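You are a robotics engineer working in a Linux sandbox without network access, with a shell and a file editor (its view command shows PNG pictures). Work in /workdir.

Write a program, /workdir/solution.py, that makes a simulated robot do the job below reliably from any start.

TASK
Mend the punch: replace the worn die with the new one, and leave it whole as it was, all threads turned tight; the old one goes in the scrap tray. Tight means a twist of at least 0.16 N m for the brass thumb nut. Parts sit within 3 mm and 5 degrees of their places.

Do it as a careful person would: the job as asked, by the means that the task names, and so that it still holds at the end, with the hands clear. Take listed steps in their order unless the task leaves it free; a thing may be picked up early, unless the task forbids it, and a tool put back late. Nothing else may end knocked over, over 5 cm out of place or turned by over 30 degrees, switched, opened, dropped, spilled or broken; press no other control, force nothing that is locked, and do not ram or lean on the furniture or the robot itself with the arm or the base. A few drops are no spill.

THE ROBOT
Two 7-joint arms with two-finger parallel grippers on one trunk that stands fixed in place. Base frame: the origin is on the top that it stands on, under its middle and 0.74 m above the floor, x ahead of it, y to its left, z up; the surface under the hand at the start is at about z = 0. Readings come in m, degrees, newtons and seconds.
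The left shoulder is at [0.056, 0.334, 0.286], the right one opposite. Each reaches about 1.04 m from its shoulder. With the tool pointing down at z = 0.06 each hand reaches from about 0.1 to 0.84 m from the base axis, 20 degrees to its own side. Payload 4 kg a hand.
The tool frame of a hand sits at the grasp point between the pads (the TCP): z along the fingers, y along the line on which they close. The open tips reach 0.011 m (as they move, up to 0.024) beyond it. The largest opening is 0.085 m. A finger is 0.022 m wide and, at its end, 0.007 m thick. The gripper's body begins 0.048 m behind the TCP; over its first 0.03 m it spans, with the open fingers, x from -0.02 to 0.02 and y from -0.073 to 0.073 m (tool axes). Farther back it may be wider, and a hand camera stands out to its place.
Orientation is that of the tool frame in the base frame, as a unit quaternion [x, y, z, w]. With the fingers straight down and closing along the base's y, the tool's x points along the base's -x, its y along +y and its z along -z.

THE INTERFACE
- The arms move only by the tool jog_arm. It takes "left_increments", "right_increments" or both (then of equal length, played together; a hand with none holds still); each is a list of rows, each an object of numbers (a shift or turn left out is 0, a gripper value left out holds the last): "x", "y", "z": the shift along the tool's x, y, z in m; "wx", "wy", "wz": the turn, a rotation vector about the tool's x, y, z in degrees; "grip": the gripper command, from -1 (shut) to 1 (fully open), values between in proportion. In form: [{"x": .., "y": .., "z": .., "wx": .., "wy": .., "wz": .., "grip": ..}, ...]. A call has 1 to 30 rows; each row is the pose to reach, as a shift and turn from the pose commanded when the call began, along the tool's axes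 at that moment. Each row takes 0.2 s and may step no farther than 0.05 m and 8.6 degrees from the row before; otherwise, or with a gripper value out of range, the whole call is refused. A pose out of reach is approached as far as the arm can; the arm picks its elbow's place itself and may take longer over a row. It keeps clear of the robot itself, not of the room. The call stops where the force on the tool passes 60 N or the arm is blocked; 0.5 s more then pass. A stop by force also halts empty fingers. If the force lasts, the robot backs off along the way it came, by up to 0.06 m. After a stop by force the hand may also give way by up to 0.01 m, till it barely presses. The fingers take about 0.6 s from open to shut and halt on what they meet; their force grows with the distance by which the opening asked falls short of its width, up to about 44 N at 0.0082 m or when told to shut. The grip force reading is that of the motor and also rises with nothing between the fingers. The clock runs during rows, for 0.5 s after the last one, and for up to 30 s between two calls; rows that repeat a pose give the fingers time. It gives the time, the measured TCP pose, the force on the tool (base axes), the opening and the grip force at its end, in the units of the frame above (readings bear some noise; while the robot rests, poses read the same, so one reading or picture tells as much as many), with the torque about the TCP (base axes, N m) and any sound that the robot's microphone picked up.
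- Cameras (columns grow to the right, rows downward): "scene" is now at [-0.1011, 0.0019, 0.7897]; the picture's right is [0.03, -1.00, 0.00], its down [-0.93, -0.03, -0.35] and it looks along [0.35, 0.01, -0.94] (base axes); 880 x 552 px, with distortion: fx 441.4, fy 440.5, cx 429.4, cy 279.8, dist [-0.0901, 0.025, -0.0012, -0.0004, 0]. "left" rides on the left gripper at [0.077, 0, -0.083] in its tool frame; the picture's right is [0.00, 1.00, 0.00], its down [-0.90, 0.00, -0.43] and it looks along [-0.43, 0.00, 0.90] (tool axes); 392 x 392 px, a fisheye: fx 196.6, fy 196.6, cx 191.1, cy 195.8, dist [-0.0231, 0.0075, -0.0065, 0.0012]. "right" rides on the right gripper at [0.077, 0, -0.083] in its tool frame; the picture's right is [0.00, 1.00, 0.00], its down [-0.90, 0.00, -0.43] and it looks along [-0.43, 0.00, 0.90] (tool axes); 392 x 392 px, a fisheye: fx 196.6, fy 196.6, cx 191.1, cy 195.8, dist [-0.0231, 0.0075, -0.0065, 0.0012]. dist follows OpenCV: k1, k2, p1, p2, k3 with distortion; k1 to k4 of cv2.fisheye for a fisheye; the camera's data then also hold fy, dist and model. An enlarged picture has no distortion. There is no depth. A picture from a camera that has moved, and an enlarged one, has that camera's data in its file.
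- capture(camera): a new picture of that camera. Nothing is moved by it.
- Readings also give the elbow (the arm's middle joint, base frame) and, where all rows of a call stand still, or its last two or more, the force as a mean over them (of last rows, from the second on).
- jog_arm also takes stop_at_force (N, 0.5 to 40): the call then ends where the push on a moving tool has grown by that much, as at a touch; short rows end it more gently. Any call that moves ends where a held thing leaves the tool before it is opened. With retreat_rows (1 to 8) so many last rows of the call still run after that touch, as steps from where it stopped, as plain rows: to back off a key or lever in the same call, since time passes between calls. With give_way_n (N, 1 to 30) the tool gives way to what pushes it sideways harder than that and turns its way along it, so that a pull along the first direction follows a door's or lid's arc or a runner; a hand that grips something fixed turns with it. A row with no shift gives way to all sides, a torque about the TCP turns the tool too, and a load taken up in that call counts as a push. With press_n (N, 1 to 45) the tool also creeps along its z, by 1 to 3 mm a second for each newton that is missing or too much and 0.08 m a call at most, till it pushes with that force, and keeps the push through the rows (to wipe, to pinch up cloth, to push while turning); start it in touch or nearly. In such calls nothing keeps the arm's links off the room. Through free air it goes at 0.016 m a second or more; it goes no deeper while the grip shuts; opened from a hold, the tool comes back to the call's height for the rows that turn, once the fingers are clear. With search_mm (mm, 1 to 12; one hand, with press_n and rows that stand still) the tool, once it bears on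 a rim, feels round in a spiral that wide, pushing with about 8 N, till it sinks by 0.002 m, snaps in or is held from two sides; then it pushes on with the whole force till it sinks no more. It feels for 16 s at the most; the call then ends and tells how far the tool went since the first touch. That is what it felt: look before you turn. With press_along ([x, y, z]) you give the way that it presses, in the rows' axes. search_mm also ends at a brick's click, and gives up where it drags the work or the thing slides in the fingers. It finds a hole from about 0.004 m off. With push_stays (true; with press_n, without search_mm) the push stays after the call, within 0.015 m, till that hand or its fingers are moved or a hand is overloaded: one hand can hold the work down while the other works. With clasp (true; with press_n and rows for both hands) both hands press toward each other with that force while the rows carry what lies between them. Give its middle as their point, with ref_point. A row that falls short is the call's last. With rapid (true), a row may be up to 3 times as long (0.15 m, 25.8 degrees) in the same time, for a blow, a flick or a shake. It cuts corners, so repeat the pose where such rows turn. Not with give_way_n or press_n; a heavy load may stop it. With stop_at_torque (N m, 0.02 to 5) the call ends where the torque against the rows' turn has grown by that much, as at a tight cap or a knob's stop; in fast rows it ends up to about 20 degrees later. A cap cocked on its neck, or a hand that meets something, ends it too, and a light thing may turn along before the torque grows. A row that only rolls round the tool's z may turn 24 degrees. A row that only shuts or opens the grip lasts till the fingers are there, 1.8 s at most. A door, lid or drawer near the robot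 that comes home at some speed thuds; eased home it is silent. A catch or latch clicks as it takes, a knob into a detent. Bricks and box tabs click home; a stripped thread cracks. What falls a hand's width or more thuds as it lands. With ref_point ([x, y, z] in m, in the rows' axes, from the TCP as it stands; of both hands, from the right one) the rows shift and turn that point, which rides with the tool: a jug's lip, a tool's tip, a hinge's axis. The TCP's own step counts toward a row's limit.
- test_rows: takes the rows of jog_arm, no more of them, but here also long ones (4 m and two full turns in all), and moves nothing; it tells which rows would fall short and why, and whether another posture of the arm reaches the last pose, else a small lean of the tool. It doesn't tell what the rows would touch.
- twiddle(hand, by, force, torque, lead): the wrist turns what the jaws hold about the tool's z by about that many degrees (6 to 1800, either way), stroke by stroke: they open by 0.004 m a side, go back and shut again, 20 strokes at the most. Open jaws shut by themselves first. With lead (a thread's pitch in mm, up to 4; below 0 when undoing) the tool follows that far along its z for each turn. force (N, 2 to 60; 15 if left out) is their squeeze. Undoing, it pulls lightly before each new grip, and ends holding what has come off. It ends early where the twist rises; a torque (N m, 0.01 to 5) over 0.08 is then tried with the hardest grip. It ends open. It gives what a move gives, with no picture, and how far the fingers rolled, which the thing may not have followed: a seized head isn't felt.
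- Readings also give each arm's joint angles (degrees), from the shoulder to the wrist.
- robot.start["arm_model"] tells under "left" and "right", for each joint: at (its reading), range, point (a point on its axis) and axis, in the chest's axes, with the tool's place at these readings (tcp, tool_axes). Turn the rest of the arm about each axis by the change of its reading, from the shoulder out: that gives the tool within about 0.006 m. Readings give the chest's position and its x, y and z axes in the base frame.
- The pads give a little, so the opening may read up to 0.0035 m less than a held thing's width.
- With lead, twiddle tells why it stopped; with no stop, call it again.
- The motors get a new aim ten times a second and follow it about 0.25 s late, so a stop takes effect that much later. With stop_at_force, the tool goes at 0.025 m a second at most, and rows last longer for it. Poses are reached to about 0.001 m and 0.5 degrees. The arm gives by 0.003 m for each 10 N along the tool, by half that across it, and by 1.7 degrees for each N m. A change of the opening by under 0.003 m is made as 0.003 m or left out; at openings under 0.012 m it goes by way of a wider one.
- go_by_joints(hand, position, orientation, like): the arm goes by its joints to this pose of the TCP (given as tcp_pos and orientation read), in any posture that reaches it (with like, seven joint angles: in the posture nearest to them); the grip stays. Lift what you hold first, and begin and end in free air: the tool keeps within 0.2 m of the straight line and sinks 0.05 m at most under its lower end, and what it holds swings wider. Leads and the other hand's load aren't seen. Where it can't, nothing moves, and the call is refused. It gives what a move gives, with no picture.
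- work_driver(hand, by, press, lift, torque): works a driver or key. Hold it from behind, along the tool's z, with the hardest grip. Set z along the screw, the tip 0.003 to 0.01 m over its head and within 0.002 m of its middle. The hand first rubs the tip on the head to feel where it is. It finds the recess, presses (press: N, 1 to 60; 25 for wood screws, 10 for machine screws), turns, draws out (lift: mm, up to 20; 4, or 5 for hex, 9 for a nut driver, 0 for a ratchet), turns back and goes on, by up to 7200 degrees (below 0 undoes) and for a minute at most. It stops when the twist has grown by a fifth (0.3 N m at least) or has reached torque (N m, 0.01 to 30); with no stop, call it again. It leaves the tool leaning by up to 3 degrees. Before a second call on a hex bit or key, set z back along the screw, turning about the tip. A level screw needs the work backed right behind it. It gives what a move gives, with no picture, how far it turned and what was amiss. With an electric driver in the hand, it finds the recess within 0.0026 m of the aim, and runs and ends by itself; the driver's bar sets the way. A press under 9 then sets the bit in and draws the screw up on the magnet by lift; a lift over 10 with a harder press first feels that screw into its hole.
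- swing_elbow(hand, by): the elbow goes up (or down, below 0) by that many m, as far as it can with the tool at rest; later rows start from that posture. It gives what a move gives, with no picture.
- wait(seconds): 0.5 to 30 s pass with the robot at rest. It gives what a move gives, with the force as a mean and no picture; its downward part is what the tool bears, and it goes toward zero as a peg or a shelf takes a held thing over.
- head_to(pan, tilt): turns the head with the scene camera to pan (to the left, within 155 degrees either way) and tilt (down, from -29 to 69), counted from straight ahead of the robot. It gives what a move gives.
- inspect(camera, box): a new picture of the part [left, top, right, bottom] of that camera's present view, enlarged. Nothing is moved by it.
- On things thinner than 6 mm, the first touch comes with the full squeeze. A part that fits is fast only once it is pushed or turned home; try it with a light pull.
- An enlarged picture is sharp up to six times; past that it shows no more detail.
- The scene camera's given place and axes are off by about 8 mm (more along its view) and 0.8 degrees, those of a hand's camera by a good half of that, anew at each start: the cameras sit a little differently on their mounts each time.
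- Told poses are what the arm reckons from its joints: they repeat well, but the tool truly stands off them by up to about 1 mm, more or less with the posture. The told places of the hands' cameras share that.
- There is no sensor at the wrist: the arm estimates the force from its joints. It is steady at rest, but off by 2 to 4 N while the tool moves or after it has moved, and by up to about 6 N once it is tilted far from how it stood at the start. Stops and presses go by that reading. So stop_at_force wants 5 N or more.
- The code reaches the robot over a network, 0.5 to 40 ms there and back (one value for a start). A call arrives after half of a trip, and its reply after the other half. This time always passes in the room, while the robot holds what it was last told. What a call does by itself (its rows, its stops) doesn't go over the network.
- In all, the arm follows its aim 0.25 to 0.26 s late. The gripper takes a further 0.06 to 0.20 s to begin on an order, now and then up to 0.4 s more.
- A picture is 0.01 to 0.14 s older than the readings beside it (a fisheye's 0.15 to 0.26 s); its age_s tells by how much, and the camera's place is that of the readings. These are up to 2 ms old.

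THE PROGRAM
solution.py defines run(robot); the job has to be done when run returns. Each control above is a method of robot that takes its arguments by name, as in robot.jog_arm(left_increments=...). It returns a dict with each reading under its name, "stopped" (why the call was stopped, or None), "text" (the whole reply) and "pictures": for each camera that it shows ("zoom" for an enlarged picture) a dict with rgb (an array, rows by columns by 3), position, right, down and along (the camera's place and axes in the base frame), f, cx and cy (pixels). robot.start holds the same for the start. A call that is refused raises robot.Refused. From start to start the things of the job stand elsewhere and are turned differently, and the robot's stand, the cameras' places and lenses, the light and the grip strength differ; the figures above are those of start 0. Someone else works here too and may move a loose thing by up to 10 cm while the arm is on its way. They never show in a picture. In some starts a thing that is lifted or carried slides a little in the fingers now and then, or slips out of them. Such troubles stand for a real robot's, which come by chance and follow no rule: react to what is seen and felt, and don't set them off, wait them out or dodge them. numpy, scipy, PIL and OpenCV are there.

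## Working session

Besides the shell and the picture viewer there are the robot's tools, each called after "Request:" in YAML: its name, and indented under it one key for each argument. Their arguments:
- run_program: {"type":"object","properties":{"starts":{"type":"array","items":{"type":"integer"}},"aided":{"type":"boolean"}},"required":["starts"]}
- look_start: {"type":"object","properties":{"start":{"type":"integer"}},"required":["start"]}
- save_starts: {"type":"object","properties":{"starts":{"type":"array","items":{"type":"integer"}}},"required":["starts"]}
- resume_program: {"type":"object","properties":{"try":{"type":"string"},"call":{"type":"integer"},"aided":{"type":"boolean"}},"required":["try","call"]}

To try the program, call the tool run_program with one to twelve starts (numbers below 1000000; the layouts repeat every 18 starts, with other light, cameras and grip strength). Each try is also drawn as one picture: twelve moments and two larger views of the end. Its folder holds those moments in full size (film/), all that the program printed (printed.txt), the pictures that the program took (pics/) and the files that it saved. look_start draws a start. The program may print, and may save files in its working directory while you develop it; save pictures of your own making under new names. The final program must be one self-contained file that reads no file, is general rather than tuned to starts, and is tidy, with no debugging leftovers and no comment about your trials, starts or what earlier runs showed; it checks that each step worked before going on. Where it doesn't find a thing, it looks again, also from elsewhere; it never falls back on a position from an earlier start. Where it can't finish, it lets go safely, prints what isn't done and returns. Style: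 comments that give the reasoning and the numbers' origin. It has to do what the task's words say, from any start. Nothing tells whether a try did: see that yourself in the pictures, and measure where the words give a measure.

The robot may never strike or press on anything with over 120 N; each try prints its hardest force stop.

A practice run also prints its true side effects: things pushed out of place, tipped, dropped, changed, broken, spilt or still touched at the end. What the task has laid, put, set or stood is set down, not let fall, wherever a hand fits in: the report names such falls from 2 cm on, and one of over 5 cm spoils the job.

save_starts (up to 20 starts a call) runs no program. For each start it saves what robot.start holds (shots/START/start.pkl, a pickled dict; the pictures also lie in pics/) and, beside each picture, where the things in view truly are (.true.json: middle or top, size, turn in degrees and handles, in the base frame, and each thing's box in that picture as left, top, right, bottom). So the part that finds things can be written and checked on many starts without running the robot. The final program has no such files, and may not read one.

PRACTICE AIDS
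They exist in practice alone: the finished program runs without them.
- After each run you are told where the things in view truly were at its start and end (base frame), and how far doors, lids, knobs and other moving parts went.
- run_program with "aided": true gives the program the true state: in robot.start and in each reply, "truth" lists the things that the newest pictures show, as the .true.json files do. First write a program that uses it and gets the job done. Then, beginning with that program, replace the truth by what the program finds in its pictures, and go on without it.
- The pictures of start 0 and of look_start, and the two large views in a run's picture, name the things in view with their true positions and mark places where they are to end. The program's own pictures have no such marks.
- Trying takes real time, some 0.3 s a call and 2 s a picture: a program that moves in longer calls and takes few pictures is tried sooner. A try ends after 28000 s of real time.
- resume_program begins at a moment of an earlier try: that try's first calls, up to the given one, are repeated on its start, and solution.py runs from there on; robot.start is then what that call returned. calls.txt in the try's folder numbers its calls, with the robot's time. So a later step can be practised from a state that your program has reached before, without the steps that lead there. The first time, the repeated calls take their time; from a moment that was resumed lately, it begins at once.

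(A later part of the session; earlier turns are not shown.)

```bash
cd /workdir && cat src/d_room.py src/e_scout.py
```

```text
# ------------------------------------------------------------------------- the room

HEADROOM = 0.018        # in passing: for a part that slides down in the fingers, and for cut corners
OVER_BENCH = 0.038      # no loose thing, wherever it has been moved, is taller than 32 mm
OVER_CLUTTER = 0.12     # where the bench is hidden, or other things lie on it


class Room:
    """What stands on the bench, and the ways for a hand through it."""

    def __init__(self, rig):
        self.things = [Thing("mast", MAST, np.zeros(3)), Thing("mast's foot", MAST_FOOT, np.zeros(3))]
        self.things += [Thing("pedestal", PEDESTAL, arm.shoulder * (1, 1, 0)) for arm in rig.arms]
        self.wall = self.base = self.rest = self.tray = None
        self.seats = {}     # each part as it belongs in the punch
        self.used = []      # where parts have been put down; if that did not help, another place may
        self.grid = Grid((0.2, 0, 0), 0.9, 0.003)
        # Maps of the distance to anything but bare bench, to clutter, and to the bench's edge.
        self.room_around = self.to_clutter = self.to_edge = None

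    def note(self, thing):
        self.things = [other for other in self.things if other.name != thing.name] + [thing]
        return thing

    def block_off(self, place):
        """Keep away from a place where something was felt."""
        self.things.append(Thing("something", Kind((pin(0.06, 0, 0.035),)), place * (1, 1, 0)))

    def chart(self, view, punch):
        """Map the bare bench: smooth grey in large pieces round the punch. The wall stands where it ends."""
        grid, points = self.grid, self.grid.points()
        hidden = np.any([draw(view, grid, thing) for thing in self.things if thing.kind is LEAFLET], 0)
        plain = plain_cells(view, grid) & view.shows(points) & ~hidden
        pieces, count = ndimage.label(~grown(~plain, 0.012, grid))
        near = np.bincount(pieces[apart(points, punch.foot) < 0.47], minlength=count + 1) * grid.step ** 2
        bare = grown((pieces > 0) & (near[pieces] > 0.004), 0.012, grid) & (apart(points, punch.foot) < 0.7)
        if not bare.any():
            raise Trouble("no bare bench is in view")
        # The punch is bolted down square to the bench.
        along = (points - punch.foot) @ punch.axes[:, :2]
        low, high = np.percentile(along[bare], (0.3, 99.7), axis=0)
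        self.to_edge = np.minimum(along - low, high - along).min(-1)
        self.wall = self.note(Thing("wall", WALL, punch.at(v=high[1]), punch.yaw))
        known = np.any([thing.beside(thing.kind.body, points) < 0.1 for thing in self.things if thing.kind is not WALL], 0)
        self.room_around = ndimage.distance_transform_edt(bare) * grid.step
        self.to_clutter = ndimage.distance_transform_edt(bare | known | (self.to_edge < 0.02)) * grid.step

    def others(self, part):
        return [thing for thing in self.things if not (part and thing.name == part.name)]

    def height_near(self, points, reach, part):
        """The top of whatever a fallen part could lie on, within reach of each point."""
        return np.max([np.where(thing.beside(solid, points) < reach, thing.foot[2] + solid.high, 0)
                       for thing in self.others(part) if thing.kind.height < LOW for solid in thing.kind.solids], 0)

    def stand_for(self, part):
        """What a part waits on: the holder cannot stand on its punch, the others stand on the bench (None)."""
        return self.rest if part.kind is HOLDER else None

    def on_punch(self, part):
        """Whether a part stands in its seat, or over it on the posts."""
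        return apart(part.foot, self.seats[part].foot) < 0.006 and part.foot[2] > 0.01

    def gaps(self, poses, balls, things):
        """The least gap between the balls and each of the things, at each pose."""
        points = placed(balls, poses) - balls[:, 3:] * UP
        return np.stack([np.min([np.maximum(thing.beside(solid, points) - balls[:, 3] - thing.kind.margin,
                                            points[..., 2] - thing.foot[2] - solid.high).min(-1)
                                 for solid in thing.kind.solids], 0) for thing in things], -1)

    def cost(self, arm, poses, balls, part=None, lift=0.0):
        """How ill each pose suits the arm, which also has to rise from it by lift."""
        cost = np.maximum(arm.strain(poses), arm.strain(raised(poses, lift)))
        cost[(placed(balls, poses)[..., 2] - 1.2 * balls[:, 3]).min(-1) < 0] = np.inf        # the bench
        near = np.isfinite(cost)
        gaps = self.gaps(poses[near], balls, self.others(part))
        # As a last resort the hand may use up the margin round a low thing: it feels its way there.
        spare = np.array([thing.kind.margin * (thing.kind.height < LOW) for thing in self.others(part)])
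        crowding = 3 * lack(gaps, 0.03).sum(-1) + 20 * (gaps.min(-1) < -0.0005)
        cost[near] += np.where((gaps + spare).min(-1) > -0.0005, crowding, np.inf)
        return cost

    def rise_to_clear(self, poses, balls, part):
        """How far the balls have to rise from each pose to pass well over what is under them."""
        points = placed(balls, poses) - balls[:, 3:] * UP
        floor = np.where(self.grid.read(self.to_clutter, points) < balls[:, 3] + 0.02, OVER_CLUTTER, OVER_BENCH)
        for thing in self.others(part):
            for solid in thing.kind.solids if thing.kind.height < TALL else ():
                over = thing.beside(solid, points) < balls[:, 3] + thing.kind.margin + HEADROOM / 2
                floor = np.where(over, np.maximum(floor, thing.foot[2] + solid.high + HEADROOM), floor)
        return np.maximum((floor - points[..., 2]).max(-1), 0)

    def clear_of(self, pose, hold):
        """The pose over this one at which the held part is free of its place."""
        return raised(pose, min(self.rise_to_clear(pose, hold.balls, hold.part), 0.13))

    def edge_cost(self, points):
        """A part that gets away near the bench's edge ends on the floor."""
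        return lack(self.grid.read(self.to_edge, points), 0.25)

    def bench_places(self, part, lying=False):
        """Free places for a part, as rows of x, y, z, yaw and cost: near by, with room around."""
        feet = self.grid.points()[::6, ::6][self.room_around[::6, ::6] > 0.02]
        yaws = (0,) if part.kind.round and not lying else np.arange(0, 360, 30)
        places = np.array([(*foot, yaw, 0) for foot in feet[apart(feet, part.foot) < 0.55] for yaw in yaws]).reshape(-1, 5)
        balls = np.pad(np.unique(cloud(part.kind)[:, :2], axis=0), ((0, 0), (0, 2)))
        points = placed(balls, places)
        # The bare patch already stops about 10 mm short of things, at their shadows.
        room = np.minimum(self.grid.read(self.room_around, points) + 0.01, self.grid.read(self.to_clutter, points) - 0.02).min(-1)
        places, room = places[room > 0.012], room[room > 0.012]
        room = np.minimum(room, self.gaps(raised(places, -1), balls, self.others(part)).min(-1))
        places[:, 4] = 4 * apart(places, part.foot) + 4 * lack(room, 0.06) + 10 * self.edge_cost(places)
        places[:, 4] += 3 * sum(lack(apart(places, place), 0.1) for place in self.used)
        return places[room > 0.012]

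    def route(self, arm, start, goal, opening, hold=None):
        """Poses, one a row, that take the hand from start to goal: round the shoulder, bowed
        out where need be, and no higher than it has to go. None if there is no such way."""
        part = hold and hold.part
        balls = np.vstack([hand_balls(opening)] + ([hold.balls] if hold else []))
        tall = [thing for thing in self.things if thing.kind.height >= TALL]
        ends = np.array([start, goal])
        rolls = arm.roll(ends)
        if abs(rolls[0]) > 140 and np.allclose(start, arm.pose):
            # Near half a turn only the joint tells which way round it is; the left one is mirrored.
            joint = arm.read("joint angles")[6] * np.sign(-arm.shoulder[1])
            rolls[0] = joint + wrap(rolls[0] - joint)
        # A hand that starts too near something, or at the end of its reach, may still leave.
        least_gap = np.minimum(self.gaps(ends, balls, tall).min(0) - 0.001, 0)
        least_reach = min(arm.spare_reach(start) - 0.001, 0.008)
        t, bows = np.linspace(0, 1, 31)[:, None], np.linspace(-1, 1, 27) * max(0.18, apart(start, goal) / 3)
        bearing = np.interp(t, (0, 1), heading(ends[:, :3] - arm.shoulder))
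        ways = []
        for turning in ((0, 1), (0, 0.5), (0.5, 1)):        # the part of the way on which the hand turns
            lattice = np.zeros((len(t), len(bows), 5))
            lattice[..., :3] = (arm.shoulder + np.interp(t, (0, 1), apart(ends, arm.shoulder))[..., None] * toward(bearing)
                                + bows[:, None] * toward(heading(goal - start) + 90))
            lattice[..., 3], lattice[..., 4] = bearing + np.interp(t, turning, rolls), np.interp(t, turning, ends[:, 4])
            # It climbs 1.5 m for each m; a turn counts as the way that its camera goes.
            climb = 1.5 * (apart(start, goal) + 0.1 * np.radians(np.ptp(rolls)))
            lattice[..., 2] = np.maximum(start[2] - climb * t, goal[2] - climb * (1 - t)).clip(ends[:, 2].min())
            lattice[..., 2] += np.maximum(self.rise_to_clear(lattice, balls, part), arm.rise_to_reach(lattice))
            gaps = self.gaps(lattice, balls, tall)
            costs = 6 * lattice[..., 2] + lack(gaps, 0.05).sum(-1) + arm.cramp(lattice) / 3
            costs += 2 * self.edge_cost(lattice) if hold else 0
            costs[(gaps < least_gap).any(-1) | (arm.spare_reach(lattice) < least_reach)] = np.inf
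            cost, track = cheapest_track(costs)
            way = lattice[np.arange(len(t)), track]
            way[:, 2] = (way[:, 2] - climb * np.abs(t - t.T)).max(1)
            if arm.spare_reach(way).min() >= least_reach:
                ways.append((cost - 3 * np.ptp(turning), way))
        step = 0.025 if hold else 0.04
        for _, way in cheapest_first(ways):
            return np.vstack([paced(np.array([start, way[0]]), step), paced(way, step), paced(np.array([way[-1], goal]), step)])
        return None


def cheapest_track(costs, swerve=0.3):
    """The cheapest way down a table of costs, from the middle column back to it and by at
    most one column a row. Returns its cost and its columns."""
    columns, middle = np.arange(costs.shape[1]), costs.shape[1] // 2
    totals = [np.where(columns == middle, 0, np.inf)]
    for row in costs[1:]:
        totals.append(row + np.minimum(totals[-1], ndimage.minimum_filter1d(totals[-1], 3) + swerve))
    track = [middle]
    for total in totals[-2::-1]:
        aside = np.abs(columns - track[-1])
        track.append(np.where(aside <= 1, total + aside * swerve, np.inf).argmin())
    return totals[-1][middle], track[::-1]


def paced(way, step):
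    """The way in rows of at most step and 7 degrees (8.6 are allowed). The last is repeated,
    so that the arm, which follows a row late, does not cut the corner that comes next."""
    way = way.copy()
    way[:, 3] = np.unwrap(way[:, 3], period=360)
    change = np.diff(way, axis=0)
    rows = np.maximum(np.linalg.norm(change[:, :3], axis=1) / step, np.abs(change[:, 3:]).sum(1) / 7)
    rows = np.r_[0, np.cumsum(rows)]
    if rows[-1] < 0.001:
        return way[-1:]
    stops = np.r_[np.linspace(0, rows[-1], int(rows[-1]) + 2)[1:], rows[-1]]
    return np.column_stack([np.interp(stops, rows, column) for column in way.T])


class Pilot:
    """Takes the hands through the room."""

    def __init__(self, rig, room):
        self.rig, self.room = rig, room

    def travel(self, arm, goal):
        way = self.room.route(arm, arm.pose, goal, arm.opening, arm.hold)
        if way is None:
            raise NoWay(f"there is no clear way for the {arm.side} hand")
        arm.parked = False
        for piece in np.array_split(way, len(way) // 30 + 1):
            arrived = arm.follow(piece)
            arm.check_hold()
            arm.raise_elbow()
            if not arrived:
                raise NoWay(f"the {arm.side} hand was stopped on its way")

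    def travel_to_best(self, arm, poses, costs):
        """Go to the cheapest of the poses that the hand can get to."""
        ranked = [pose for _, pose in cheapest_first(zip(costs, poses))]
        for pose in ranked[:4] + ranked[4:40:4]:
            way = self.room.route(arm, arm.pose, pose, arm.opening, arm.hold)
            if way is not None and arm.can_follow([way]):
                return self.travel(arm, pose)
        raise NoWay(f"the {arm.side} hand cannot get where it is needed")

    def park(self, arm):
        """Swing an arm away from the other, well over the bench."""
        if arm.parked:
            return
        outward = np.arange(-75, 91, 15)
        bearings = outward * np.sign(arm.shoulder[1])
        poses = poses_for(arm.shoulder * (1, 1, 0) + 0.38 * toward(bearings), 0.25 * UP, bearings, 0)
        costs = self.room.cost(arm, poses, hand_balls(arm.opening)) - outward / 30
        self.travel_to_best(arm, poses, costs)
        with suppress(NoWay):
            if arm.twisted:     # unwinding swings the hand by up to 0.2 m: go over the leaflet, and off the wall
                to_wall = self.room.wall.beside(WALL.body, poses)
                self.travel_to_best(arm, raised(poses, 0.1), np.where(to_wall > 0.3, costs, np.inf))
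                arm.unwind()
        arm.parked = True

    def back_off(self, arm):
        """Free a hand that is cornered: a step to where it has more room, and if it is empty, a fresh start."""
        poses = arm.pose + np.pad(0.05 * toward(np.arange(0, 360, 45)), ((0, 0), (0, 2)))
        with suppress(NoWay):
            self.travel_to_best(arm, poses, self.room.cost(arm, poses, hand_balls(arm.opening), arm.hold and arm.hold.part))
        with suppress(NoWay):
            if not arm.hold:
                self.park(arm)

    def make_room_for(self, arm):
        for other in self.rig.arms:
            if other is not arm:
                self.park(other)

    def go_and_see(self, arm, point, height, back, roll=None):
        """Bring the camera over a point: the TCP at that height, and back from the point by that much."""
        yaws, leans = np.array(list(product(np.arange(0, 360, 10), (0, 15, 25)))).T
        poses = np.column_stack([(point - back * toward(yaws))[:, :2], np.full(len(yaws), height), yaws, leans])
        costs = self.room.cost(arm, poses, hand_balls(arm.opening), arm.hold and arm.hold.part) + leans / 5
        costs += np.abs(arm.roll(poses) - arm.roll(arm.pose)) / 200 if roll is None else np.abs(arm.roll(poses) - roll) / 15
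        if np.isfinite(costs).any():
            self.make_room_for(arm)
        self.travel_to_best(arm, poses, costs)


# ------------------------------------------------------------------------- finding things

class Scout:
    """Takes the cameras to where they see a thing, and keeps the room's record of it."""

    def __init__(self, pilot):
        self.pilot, self.rig, self.room = pilot, pilot.rig, pilot.room
        self.head_error = np.zeros(3)

    def read_scene(self, first_view):
        """Find the punch, the leaflet and the bare bench, turning the head if need be."""
        for pan in (None, 0, -40, 40):
            view = first_view if pan is None else self.rig.scene_view(pan)
            # Of its two ways round, take the one with u to the robot's right and v away from it.
            score, punch = find_by_colour(view, Thing("punch", WHOLE_PUNCH, np.array([0.3, 0, 0]), -90), 0.6)
            if score > 0.3:
                score, leaflet = find_leaflet(view, punch)
                if score > 0.4:
                    self.room.note(leaflet)
                    self.room.chart(view, self.room.note(punch))
                    return view, punch
        raise Trouble("the punch and its leaflet were not found")

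    def survey(self):
        """Find everything. Returns the arm for the job, the stack's parts and the new die."""
        rig, room = self.rig, self.room
        _, punch = self.read_scene(rig.view(rig.robot.start["pictures"]["scene"]).balance())
        for arm in rig.arms:
            self.pilot.park(arm)
        scene, punch = self.read_scene(rig.scene_view(heading(punch.foot + (0.25, 0, 0))))
        room.rest, room.tray, die = (Thing(name, kind, punch.foot, punch.yaw) for name, kind in
                                     (("rest", REST), ("scrap tray", TRAY), ("new die", NEW_DIE)))
        # An arm works best about 0.5 m from its shoulder; the punch is often too near the other.
        work = list(punch.at(POSTS)) + ([room.rest.foot] if self.spot(scene, room.rest, 0.35) else [])
        main = min(rig.arms, key=lambda arm: np.abs(apart(np.array(work), arm.shoulder) - 0.52).max())

        self.overview(main, punch.foot, 0.28)
        nuts = [Thing("nut", NUT, punch.at(u, 0, NUT.seat)) for u in POSTS]
        self.calibrate(main, nuts)
        room.base = room.note(Thing("punch", BASE, (nuts[0].foot + nuts[1].foot) * (0.5, 0.5, 0),
                                    heading(nuts[1].foot - nuts[0].foot)))
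        stack = [room.note(Thing(name, kind, room.base.at(u, 0, kind.seat), room.base.yaw)) for name, kind, u in STACK]
        room.seats = {part: replace(part) for part in stack}
        room.seats[die] = room.seats[stack[0]]

        # The punch's true place takes most of the error out of the head's picture.
        self.head_error = punch.foot - room.base.foot
        self.check_leaflet(scene)
        unseen = []
        for thing in (room.rest, room.tray, die):
            thing.foot = room.base.foot
            if self.spot(scene, thing, 0.35 if thing is room.rest else 0.5):
                room.note(thing)
            else:
                unseen.append(thing)
        # A second look, from near by: the rest is often half hidden from the head,
        # and nothing is taken apart before the new die is known to be there.
        for thing in dict.fromkeys([die, room.rest] + unseen):
            room.chart(scene, room.base)
            self.search(thing, main)
            room.note(thing)
        room.chart(scene, room.base)
        return main, stack, die

    def check_leaflet(self, scene):
        scene.eye = scene.eye - self.head_error
        score, leaflet = find_leaflet(scene, self.room.base)
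        if score > 0.4:
            self.room.note(leaflet)

    def set_up(self, arm, lost=None):
        """Calibrate a hand's camera, if that is still to do, on a round part that stands handy."""
        marks = [(abs(apart(part.foot, arm.shoulder) - 0.45), part) for part in self.room.seats
                 if part is not lost and part.kind.round and not part.tipped and part.foot[2] < 0.001]
        for _, mark in cheapest_first(marks)[:2]:
            with suppress(Trouble):
                if arm.mount is None:
                    self.overview(arm, mark.foot)
                    self.calibrate(arm, [mark])

    def calibrate(self, arm, marks):
        """Measure how the hand's camera sits, and where the marks (round parts) truly stand:
        only with both right do they stay put as the hand turns and rises over them."""
        middle = np.mean([mark.top for mark in marks], 0)
        layout = [mark.top - middle for mark in marks]
        sightings = []

        def tops(unknown):
            return middle + (*unknown[6:8], 0) + Rotation.from_rotvec((0, 0, unknown[8])).apply(layout)

        def misfit(unknown):
            misses = []
            for view, index, ray in sightings:
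                view.correct(unknown[:6])
                misses.append((view.cast(view.eye + view.axes @ ray, middle[2]) - tops(unknown)[index])[:2])
            # A sighting is good to 0.3 mm; a camera sits about 3 mm and 0.006 rad off on each axis.
            return np.r_[np.ravel(misses) / 0.0003, unknown / np.repeat((0.003, 0.006, 0.1), 3)]

        unknown = np.zeros(9)
        for over, back, roll in ((0.17, 0.06, -40), (0.055, 0.03, -120), (0.055, 0.03, 0), (0.055, 0.03, 120), (0.17, 0.03, 120)):
            self.pilot.go_and_see(arm, tops(unknown).mean(0), middle[2] + over, back, roll)
            reach = 0.012 if sightings else 0.045
            view = arm.look(np.vstack([surround(mark, reach + 0.008) for mark in marks]))
            view.correct(unknown[:6])
            for index, mark in enumerate(marks):
                for score, seen in find_by_edges(view, mark, reach)[:1]:
                    if score > GOOD_FIT:
                        sightings.append((view, index, view.axes.T @ (seen.top - view.eye)))
            if not sightings:
                raise Lost(f"the {marks[0].name} is not where it seemed to be")
            unknown = least_squares(misfit, unknown, loss="soft_l1", f_scale=2, x_scale=0.003).x
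            for mark, top in zip(marks, tops(unknown)):
                mark.foot = mark.foot + top - mark.top
        if len(sightings) < 4 * len(marks) or np.percentile(np.abs(misfit(unknown)[:-9]), 80) > 4:
            raise Lost(f"the {arm.side} camera's pictures of the {marks[0].name} do not agree")
        arm.mount = unknown[:6]

    def overview(self, arm, point, height=0.22):
        """A wide picture from straight over a point, where the fingers hide little of it."""
        self.pilot.go_and_see(arm, point, height, 0.08)
        view = arm.look()
        if arm.grey is None:
            arm.grey = view.balance(self.room.grid.points()[::4, ::4][self.room.room_around[::4, ::4] > 0.02]).grey
        return view

    def spot(self, view, thing, reach):
        """Look in one view for a thing that stands on the bench, and note where it is."""
        if thing.kind.bores:
            found = [seen for score, seen in find_by_edges(view, thing, reach)
                     if score > GOOD_FIT and not self.is_another(view, thing, seen)]
        else:
            found = [seen for score, seen in [find_by_colour(view, thing, reach)] if score > 0.25]
        if found:
            thing.take_place_of(found[0])
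        return bool(found)

    def is_another(self, view, part, seen):
        """Whether what looks like the part is only its picture on the leaflet, or something known
        of its size: another part, or a lug of the punch. In a glare only red stays itself."""
        body = part.kind.body
        for other in self.room.others(part):
            if other.kind.height > LOW and other.beside(other.kind.body, seen.middle) < 0:
                return True
            for solid in other.kind.solids:
                middle = other.at(solid.u, solid.v, (solid.low + solid.high) / 2)
                same_size = abs(solid.half_u + solid.radius - body.half_u - body.radius) < 0.005
                same_colour = solid.colour == body.colour or (part.kind.round and "red" not in (solid.colour, body.colour))
                # One view tells the line of sight well, but the height only roughly.
                same_place = apart(view.cast(seen.middle, middle[2]), middle) < 0.011 and abs(seen.middle[2] - middle[2]) < 0.035
                if same_size and same_colour and same_place:
                    return True
        return self.room.grid.read(self.room.to_edge, seen.middle) < -0.03

    def search(self, thing, first_arm):
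        """Look for a thing from over its last place, and then all over the bench."""
        room, last = self.room, thing.middle * (1, 1, 0)
        points = Grid(last, 0.7, 0.17).points().reshape(-1, 3)
        points = points[(room.grid.read(room.to_edge, points) > -0.02) & (apart(points, room.base.foot) < 0.65)]
        stations = [(apart(point, last) + 0.3 * (arm is not first_arm), arm, point) for arm in self.rig.arms for point in points]
        # A part in plain view scores over 0.7. One that is half hidden scores no more than
        # clutter can, so a poorer fit is only taken once more views have shown no better one.
        found, wanted = [], 0.7
        for _, arm, point in cheapest_first(stations):
            if first_arm.hold and arm is not first_arm:
                continue
            self.set_up(arm, thing)
            try:
                view = self.overview(arm, point)
            except NoWay:
                continue
            if thing.kind.bores:
                found += self.pick_out(arm, view, thing, point, wanted)
            elif self.spot(view, seen := replace(thing, foot=point), 0.25):
                found.append((1.0, seen))
            for score, seen in best_first(found)[:1]:
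                if score > wanted:
                    return thing.take_place_of(seen)
            wanted = max(wanted - 0.015, GOOD_FIT - 0.05)
        raise Stuck(f"the {thing.name} was not found")

    def pick_out(self, arm, view, part, point, wanted):
        """Search a wide view for a part that lies anyhow near a point. Yields (score, part) till one is good enough."""
        # A part looks different from each side, so the view is searched in tiles.
        reach = 2 * part.kind.extent
        tiles = Grid(point, max(0.15 - reach, 0), 2 * reach).points().reshape(-1, 3)
        tops = self.room.height_near(tiles, reach, part)
        middles = np.array([tile + z * UP for tile, top in zip(tiles, tops) for z in np.arange(0.012, top + 0.022, 0.02)])
        tried = []
        for score, guess in find_fallen(view, part, middles, reach):
            fresh = all(apart(view.cast(guess.middle, 0), place) > part.kind.extent / 2 for place in tried)
            if score > GOOD_FIT - 0.1 and fresh and len(tried) < 3 and not self.is_another(view, part, guess):
                tried.append(view.cast(guess.middle, 0))
                score, seen = self.examine(arm, part, guess)
                yield score, seen
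                if score > wanted:
                    return

    def examine(self, arm, part, guess):
        """Look closely at what may be the part, from three sides. Returns a score, and how it lies."""
        views, telling, starts = [], [], []
        for roll in (None, -70, 70):
            try:
                if roll is not None:
                    self.pilot.go_and_see(arm, guess.middle, max(guess.middle[2] + 0.09, 0.16), 0.0, roll)
            except NoWay:
                continue
            views.append(view := arm.look(surround(guess, 0.035)))
            middles = np.array([view.cast(guess.middle, z) for z in guess.middle[2] + np.array([-0.014, 0, 0.014]) if z > 0])
            found = [seen for score, seen in find_fallen(view, part, middles, 0.025)
                     if score > GOOD_FIT - 0.1 and not self.is_another(view, part, seen)][:5]
            if found:
                telling.append(view)
                # One view tells the distance only roughly, so the joint fit starts from several.
                starts += [seen.posed(seen.middle + away * unit(seen.middle - view.eye))
                           for seen in found for away in np.linspace(-0.012, 0.012, 5)]
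            elif not telling:
                break
        if len(telling) < 2:
            return 0.0, guess
        met, seen = best_first(refine(telling, start, ANYHOW) for start in starts)[0]
        if part.kind is NUT:
            # Boss up, a nut has all the edges of an upright one and fits both ways about alike.
            # Upright, it meets only some 70 % as much of the other way's edges.
            other_met, other = refine(telling, seen.flipped(), ANYHOW)
            seen = other if other_met > met * (1 - 0.16 * seen.axes[2, 2]) else seen
        lowest = seen.at(*cloud(part.kind).T)[:, 2].min()
        if lowest < -0.006 or sum(self.is_another(view, part, seen) for view in views) > 1:
            return 0.0, seen
        # A false find shows in only some of the views, and often hangs in the air.
        matched = np.mean([max([0] + [score for score, _ in match_edges(view, [seen], 0.002)]) for view in views])
        hanging = lowest > self.room.height_near(seen.middle, part.kind.extent, part) + 0.008
        return (met + matched) / 2 - 0.15 * hanging, evened(seen)

    def locate(self, arm, part, reach=0.025):
        """Measure a part's place closely, from where the hand is."""
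        view = arm.look(surround(part, reach))
        found = [seen for score, seen in find_by_edges(view, part, reach) if score > GOOD_FIT]
        if not found:
            raise Lost(f"the {part.name} is not where it was")
        part.take_place_of(found[0])

    def measure_hold(self, arm):
        """Parts slide in the fingers, so see how this one sits now."""
        view = arm.look(surround(arm.hold.part, 0.016))
        arm.check_hold()
        score, seen = find_in_hand(view, arm.hold.part)
        if score > GOOD_FIT - 0.2:      # the fingers hide some of it, and shade the rest
            arm.hold.measure(seen, arm.told_pose)
```

```bash
cd /workdir && cat src/ee_thread.py src/f_plan.py
```

```text
# ------------------------------------------------------------------------- turning nuts

PITCH = 0.00125     # M8 studs
THREAD = 2160       # a nut sits about six turns deep
TIGHT = 0.35        # N m; twice the 0.16 asked, since the arm only estimates the twist
ROLL_STEP = 15      # a row; a faster roll throws the elbow about


class Thread:
    """A stud, and how the hand turns the nut that it grips there: in strokes through a sweep of yaws."""

    def __init__(self, arm, seat, sweep):
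        self.arm, self.seat, self.sweep = arm, seat, sweep
        self.undone = 0     # how far its nut has been turned off
        self.axis = None    # where the hand stood over it at the first stroke

    def in_sweep(self, pose):
        return self.sweep.mean() + wrap(pose[3] - self.sweep.mean())

    def roll_rows(self, yaw, place):
        """Rows that roll the hand to a yaw within the sweep, and bring it to that place."""
        pose = self.arm.pose
        change = np.r_[(place - pose[:3]) @ tool_axes(pose), self.in_sweep(pose) - yaw]
        shares = np.linspace(0, 1, int(abs(change[3]) / (ROLL_STEP + 0.5)) + 2)[1:]
        return [dict(zip(("x", "y", "z", "wz"), (t * change).tolist())) for t in shares]

    def regrip(self, yaw):
        """Open, roll back and grip the nut again, at the height to which it has come."""
        middle = self.seat.middle + min(self.undone, THREAD) / 360 * PITCH * UP
        height = poses_for(middle, plain_grip(self.arm, NUT).middle, yaw, 0)[2]
        rows = self.roll_rows(yaw, np.r_[self.axis, height])
        self.arm.jog([{"grip": grip_value(NUT.width + 0.009)}] + rows + [rows[-1] | {"grip": -1}])
        self.arm.check_hold()

    def stroke(self, yaw, push=0.0, **options):
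        """Turn the nut to a yaw, following its thread. Returns whether it got there."""
        arm, before = self.arm, self.in_sweep(self.arm.told_pose)
        done = arm.jog(self.roll_rows(yaw, arm.pose[:3] + ((yaw - before) / 360 * PITCH - push) * UP), **options)
        self.undone += self.in_sweep(arm.told_pose) - before
        arm.check_hold()
        return done

    def unscrew(self):
        """Turn the nut till a light pull brings it away."""
        arm, self.axis = self.arm, self.arm.pose[:2]
        for count in range(2 * THREAD // np.ptp(self.sweep)):
            if self.undone > THREAD - 45:
                # Where the thread still holds, the hand stays put and the arm pulls with 15 N.
                before = arm.told_pose[2]
                arm.jog([{"z": -0.003}] + [{"z": -0.006}] * 2)
                arm.check_hold()
                if arm.told_pose[2] - before > 0.004:
                    return
                arm.jog([{"z": 0.003}, {"z": 0.006}])
            if count:
                self.regrip(self.sweep[0])
            self.stroke(self.sweep[-1])
        arm.let_go()
        raise Missed(f"the {self.seat.name} does not come off")

    def screw_on(self):
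        """Run the nut, which rests on the stud, down and turn it tight."""
        arm, self.axis = self.arm, self.arm.pose[:2]
        self.undone, stops = THREAD, 0
        # The first stroke presses by 1.5 mm (5 N), so that the thread takes.
        running = self.stroke(self.sweep[0], 0.0015, stop_at_torque=0.4)
        while self.undone > (-360 if running else 360):
            stops = 0 if running else stops + 1
            if stops == 2:
                self.unscrew()
                raise Trouble(f"the {self.seat.name} binds on its thread")
            self.regrip(self.sweep[-1])
            running = self.stroke(self.sweep[0], stop_at_torque=0.4)
        # A fast stop lets the nut spring back, so the last turn is a slow one.
        self.undone = 0
        self.regrip(self.sweep.mean())
        for torque in (TIGHT, TIGHT, 0.75 * TIGHT):     # weak fingers may slip before the full twist
            reply = arm.rig.call("twiddle", hand=arm.side, by=90, lead=1000 * PITCH, torque=torque)
            arm.forget_aim()
            if "rose to the torque" in (reply["stopped"] or ""):
                return arm.let_go()
        arm.let_go()
        raise Lost(f"the {self.seat.name} does not get tight")


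# ------------------------------------------------------------------------- choosing how to carry a part

LEANS = (0, 10, -10, 17, -17, 24, -24, 30, -30)
STEEP_LEANS = range(-50, 61, 10)    # beyond these the camera or the palm meets the bench
DRAG = 0.04             # far enough to make room for a finger beside a part

# A way to take a part; the pose is None for a part that is held already.
Pick = namedtuple("Pick", "cost grip pose")
# One carry: the hand's poses at both ends, the place as a row of x, y, z, yaw and cost,
# and what that place is on (None: the bench).
Leg = namedtuple("Leg", "grip pick put place onto")


def jaws_round(kind, width=None):
    return hand_balls(kind.width + CLEARANCE, width or kind.width)


def handles(part):
    """Where the jaws can close on a fallen part: each a point, the line of closing and the width.
    They close level, and turn the part square to them from up to 35 degrees off."""
    kind, middle, (along, across, up) = part.kind, part.middle, part.axes.T
    round_about = [line for line in toward(heading(up) + np.arange(0, 180, 22.5)) if abs(line @ up) < 0.2]
    if kind.round:
        # Gripped nearer one end, it can be stood on the other with the fingers clear of the bench.
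        found = [(middle + shift * up, line, kind.width) for line in round_about for shift in (-0.009, -0.005, 0.005, 0.009)]
        found += [(middle + rise * UP, up, kind.height) for rise in (0, 0.007)]
    else:
        # Beside its middle a plate is taken between the knob and a bore.
        found = [(middle + u * along + shift * up, across, kind.width) for u in (-0.028, 0, 0.028) for shift in (0.001, 0.006)]
        found += [(middle + u * along + 0.004 * UP, up, kind.body.high) for u in (-0.028, 0.028)]
    if kind is HOLDER and part.tipped < 100:        # tipped farther, the plate overhangs its knob
        found += [(part.at(z=KNOB.high - 0.012), line, 2 * KNOB.radius) for line in round_about]
    return [handle for handle in found if abs(handle[1][2]) < np.sin(np.radians(35))]


class Planner:
    def __init__(self, pilot, main):
        self.pilot, self.room, self.arms, self.main = pilot, pilot.room, pilot.rig.arms, main
        self.threads = [Thread(main, seat, self.free_sweep(seat)) for seat in self.room.seats.values() if seat.kind is NUT]

    def free_sweep(self, nut):
        """The yaws through which the hand can best undo a nut: up to half a turn."""
        yaws = np.arange(0, 720, ROLL_STEP)
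        poses = poses_for(nut.middle, plain_grip(self.main, NUT).middle, yaws, 0)
        costs = self.room.cost(self.main, poses, jaws_round(NUT), nut, LOOK_HEIGHT)
        spans = [slice(first, first + count) for first in range(360 // ROLL_STEP) for count in range(5, 180 // ROLL_STEP + 2)]
        for _, sweep in cheapest_first((costs[span].mean() - len(yaws[span]) / 2, yaws[span]) for span in spans):
            return sweep
        raise Stuck(f"there is no room to turn the {nut.name}")

    def thread_at(self, part, foot):
        """For a nut whose foot is on a stud, that stud's thread; else None."""
        for thread in self.threads if part.kind is NUT else ():
            if abs(foot[2] - NUT.seat) < 0.011 and apart(foot, thread.seat.foot) < 0.004:
                return thread
        return None

    # --- taking

    def plain_pick(self, grip, part):
        """The best way to take an upright part with this grip."""
        yaws = np.arange(0, 360, 15) if part.kind.round else [part.yaw + grip.side]
        if thread := self.thread_at(part, part.foot):
            yaws = thread.sweep[:1]
        poses = poses_for(part.middle, grip.middle, yaws, grip.lean)
        costs = self.room.cost(grip.arm, poses, jaws_round(part.kind), part, LOOK_HEIGHT)
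        return Pick(costs.min() + (grip.lean / 14) ** 2 + 12 * (grip.arm is not self.main), grip, poses[costs.argmin()])

    def fallen_picks(self, part):
        """All ways to take a part anyhow, for one that is not upright or is hemmed in."""
        turns, skews, leans = np.array(list(product((90, 270), (0, 15, -15) if part.tipped else (0,), STEEP_LEANS))).T
        up = part.axes[:, 2]
        for arm, (point, line, width) in product(self.arms, handles(part)):
            poses = poses_for(point, (tip_depth(width) - BITE) * UP, heading(line) + turns + skews, leans)
            costs = self.room.cost(arm, poses, jaws_round(part.kind, width), part, LOOK_HEIGHT)
            costs += (leans / 14) ** 2 + np.abs(skews) / 3 + 12 * (arm is not self.main)
            costs += 400 * np.linalg.norm(point - part.middle)
            for cost, pose, skew in cheapest_first(zip(costs, poses, skews)):
                square = pose - (0, 0, 0, skew, 0)
                top = up @ tool_axes(square) * ((0, 1, 0) if abs(line @ up) > 0.5 else (1, 0, 1))
                middle = (part.middle - pose[:3]) @ tool_axes(pose)
                yield Pick(cost, Grip(arm, width, pose[4], square[3] - part.yaw, middle, unit(top), True), pose)

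    # --- putting down

    def places_on(self, onto, part):
        room = self.room
        if onto is None:
            return room.bench_places(part)
        if onto is room.base:
            return np.array([(*room.seats[part].foot, room.seats[part].yaw, 0)])
        if onto is room.rest:       # it is 12 mm deeper than the holder is wide, and also bears it askew
            return np.array([(*onto.at(0, v, REST.height), onto.yaw + turn + skew, 70 * abs(v) + abs(skew) / 25)
                             for v, turn, skew in product((0, -0.007, 0.007, -0.014, 0.014), (0, 180), range(-45, 46, 15))])
        return np.array([(*onto.at(u, v, TRAY.body.high), onto.yaw, 60 * np.hypot(u, v))
                         for u in np.linspace(-0.03, 0.03, 5) for v in (-0.012, 0, 0.012)])

    def places_to_lie(self, part):
        """Places for a part on its side, with its top to the right of the yaw,
        where there is room to lean the hand in from that end."""
        places = self.room.bench_places(part, lying=True)
        places[:, 2] = part.kind.width / 2 - part.kind.waist
        ends = places[:, :3] + part.kind.waist * UP + (part.kind.height - part.kind.waist) * toward(places[:, 3] - 90)
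        poses = np.array([poses_for(ends, tip_depth(0) * UP, places[:, 3] + turn, lean) for turn, lean in ((-90, -35), (90, 55))])
        places[:, 4] += self.room.cost(self.main, poses, jaws_round(part.kind), part, LOOK_HEIGHT).min(0)
        return places

    def puts(self, grip, lean, part, places):
        """For each place, the cost and the pose of the best way to put the part there at this lean."""
        top = grip.top(lean)
        sides = -90 - heading(top) if abs(top[2]) < 0.5 else np.arange(0, 360, 15) if part.kind.round else grip.side
        yaws = places[:, 3:4] + sides
        if len(places) == 1 and (thread := self.thread_at(part, places[0, :3])):
            yaws = thread.sweep[None, -1:]
        poses = poses_for(places[:, None, :3] + part.kind.waist * UP, grip.middle, yaws, lean)
        costs = self.room.cost(grip.arm, poses, jaws_round(part.kind, grip.width), part, LOOK_HEIGHT)
        return costs.min(1) + places[:, 4] + (lean / 14) ** 2, poses[np.arange(len(places)), costs.argmin(1)]

    # --- from end to end

    def best_legs(self, part, pairs, onto, places):
        """The best legs to the places, from pairs of a pick and the hand's lean at the far end."""
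        places, legs = places[np.isfinite(places[:, 4])], []
        for pick, lean in pairs if len(places) else ():
            costs, poses = self.puts(pick.grip, lean, part, places)
            # With the best place, take a few that are not its neighbours.
            legs += [(pick.cost + costs[i], Leg(pick.grip, pick.pose, poses[i], places[i], onto))
                     for i in np.argsort(costs)[[0, *range(2, min(len(costs), 30), 9)]]]
        legs = [leg for _, leg in cheapest_first(legs)]
        return legs[:8] + legs[8:40:4] + [leg for leg in legs[8:] if leg.grip.arm is not legs[0].grip.arm][:4]

    def landings(self, picks, tipped, settle):
        """For each arm and each lean at the far end, the best pick that brings the part there
        tipped by one of these angles, or near enough for it to settle by itself."""
        best = {}
        for pick, lean in product(picks, range(STEEP_LEANS[0], STEEP_LEANS[-1] + 1, 5)):
            off = np.abs(np.degrees(np.arccos(np.clip(pick.grip.top(lean)[2], -1, 1))) - tipped).min()
            off += abs(pick.grip.up[1] * (lean - pick.grip.lean))       # held by its faces, it is to stay level
            if off <= settle:
                best.setdefault((pick.grip.arm, lean), []).append(pick._replace(cost=pick.cost + off / 3))
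        return [(cheapest_first(found)[0], lean) for (_, lean), found in best.items()]

    def plain_grips(self, part, at_punch):
        """Only the main arm knows the punch well enough. It works there upright;
        the holder alone may need a lean, to reach as far as its rest."""
        arms = [self.main] if at_punch else self.arms
        leans = (0,) if at_punch and part.kind is not HOLDER else LEANS
        return [plain_grip(arm, part.kind, lean, side)
                for arm, lean, side in product(arms, leans, (0,) if part.kind.round else (0, 180))]

    def onward(self, part, stops, goal):
        """For each of the stops, the cost of carrying the part from there straight to its goal."""
        grips, places = self.plain_grips(part, goal is self.room.base), self.places_on(goal, part)
        best = cheapest_first((self.puts(grip, grip.lean, part, places)[0].min(), grip) for grip in grips)
        best = best if part.kind is HOLDER else best[:3]        # its few places each need a lean of their own
        return np.min([cost + self.puts(grip, grip.lean, part, stops)[0] for cost, grip in best], 0, initial=np.inf)

    def legs(self, part, goal, hold):
        """Ways to carry an upright part to its goal, the best first; then, for where no one grip
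        does at both ends, ways to a place from which another grip does."""
        room = self.room
        picks = [Pick(0, hold.grip, None)] if hold else cheapest_first(
            self.plain_pick(grip, part) for grip in self.plain_grips(part, room.on_punch(part)))
        pairs, places = [(pick, pick.grip.lean) for pick in picks], self.places_on(goal, part)
        if goal is None:
            yield from self.best_legs(part, pairs[:3], None, places)
            return
        tipping = 24 if goal is room.tray else 0        # scrap may be set down on its edge, and settles
        direct = [(pick._replace(cost=pick.cost + abs(end.lean - lean) / 10), end.lean)
                  for (pick, lean), end in product(pairs, self.plain_grips(part, goal is room.base))
                  if end.arm is pick.grip.arm and end.side == pick.grip.side and abs(end.lean - lean) <= tipping]
        yield from self.best_legs(part, direct, goal, places)
        stops = self.places_on(room.stand_for(part), part)
        stops[:, 4] += self.onward(part, stops, goal)
        yield from self.best_legs(part, pairs[:8], room.stand_for(part), stops)

    def righting_legs(self, part, hold):
        """Ways to stand a fallen part up: the hand leans one way as it takes it, and the other way
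        as it puts it down. Then, for where that needs more room or more than a quarter turn,
        ways to lay it on its side in the open, or at least to bring it there upside down."""
        kind, stand = part.kind, self.room.stand_for(part)
        picks = [Pick(0, hold.grip, None)] if hold else list(self.fallen_picks(part))
        places = self.places_on(stand, part)
        if kind is HOLDER:      # turned the wrong way on its rest, it needs one more move by its knob
            places[:, 4] += np.minimum(self.onward(part, places, self.room.base), 60)
        # A round part topples from 37 degrees on when it stands, a nut on its rim from 20.
        standing = self.landings(picks, (0, 180 * kind.reversible), 20 if kind.round else 3)
        yield from self.best_legs(part, standing, stand, places)
        # A plate that is held by its sides would come to stand on its end.
        picks = [pick for pick in picks if kind.round or pick.grip.width < kind.width]
        for tipped in (90, 180) if kind is NUT else (90,):
            yield from self.best_legs(part, self.landings(picks, tipped, 10 if kind.round else 3), None, self.places_to_lie(part))

    def choose_leg(self, part, goal, cornered):
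        """The first way that the robot finds in reach from end to end. Where there was none
        before, an upright part may also be fetched into the open like a fallen one."""
        room, held = self.room, next((arm.hold for arm in self.arms if arm.hold), None)
        if held.unsure if held else part.tipped:
            legs = self.righting_legs(part, held)
        elif cornered and not held and not room.on_punch(part):
            legs = chain(self.legs(part, goal, None), self.righting_legs(part, None))
        else:
            legs = self.legs(part, goal, held)
        for leg in legs:
            arm = leg.grip.arm
            ways, start, hold = [], arm.pose, held or Hold(part, leg.pick, leg.grip)
            if not held:
                ways = [room.route(arm, start, raised(leg.pick, LOOK_HEIGHT), part.kind.width + CLEARANCE), [leg.pick]]
                start = room.clear_of(leg.pick, hold)
            ways += [room.route(arm, start, room.clear_of(leg.put, hold), leg.grip.width, hold), [leg.put]]
            if all(way is not None for way in ways):
                self.pilot.make_room_for(arm)
                if arm.can_follow(ways):
                    return leg
        raise NoWay(f"there is no way to carry the {part.name}")

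    def choose_drag(self, part):
        """For a part that no grip gets at: an arm, its pose with the shut finger tips on the part,
        and the shift that draws the part out into the open."""
        room, drags = self.room, []
        points = part.at(*cloud(part.kind).T)
        top = np.r_[part.middle[:2], points[:, 2].max()]
        girth = np.pad((points - part.middle)[:, :2] @ tool_axes(np.zeros(5))[:2], ((0, 0), (0, 1)))
        yaws, leans = np.array(list(product(np.arange(0, 360, 20), range(-45, 46, 15)))).T
        poses = poses_for(top, tip_depth(0) * UP, yaws, leans)
        poses[:, :3] += FINGER_HALF_WIDTH * np.sign(leans)[:, None] * tool_axes(poses)[..., 0]      # the tips' lower corner
        for shift in np.pad(DRAG * toward(np.arange(0, 360, 30)), ((0, 0), (0, 2))):
            # Best is a track that is clear, and ends where the part is easy to take.
            track = np.r_[part.middle, 0, 0] + np.linspace(0.1, 1, 10)[:, None] * shift
            cost = 60 * lack(room.gaps(track, girth, room.others(part)), 0.03).sum(1).mean() + 30 * room.edge_cost(track[-1])
            cost += min([70] + [pick.cost for pick in self.fallen_picks(part.posed(track[-1, :3]))])
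            for arm in self.arms:
                costs = sum(room.cost(arm, ends, hand_balls(0), part, LOOK_HEIGHT) for ends in (poses, poses + shift))
                costs += cost + (leans / 7) ** 2
                drags.append((costs.min(), arm, poses[costs.argmin()], shift))
        for _, arm, pose, shift in cheapest_first(drags)[:6]:
            way = room.route(arm, arm.pose, raised(pose, LOOK_HEIGHT), 0)
            if way is not None and arm.can_follow([way, [pose], [pose + shift]]):
                return arm, pose, shift
        raise NoWay(f"no hand gets at the {part.name}")
```

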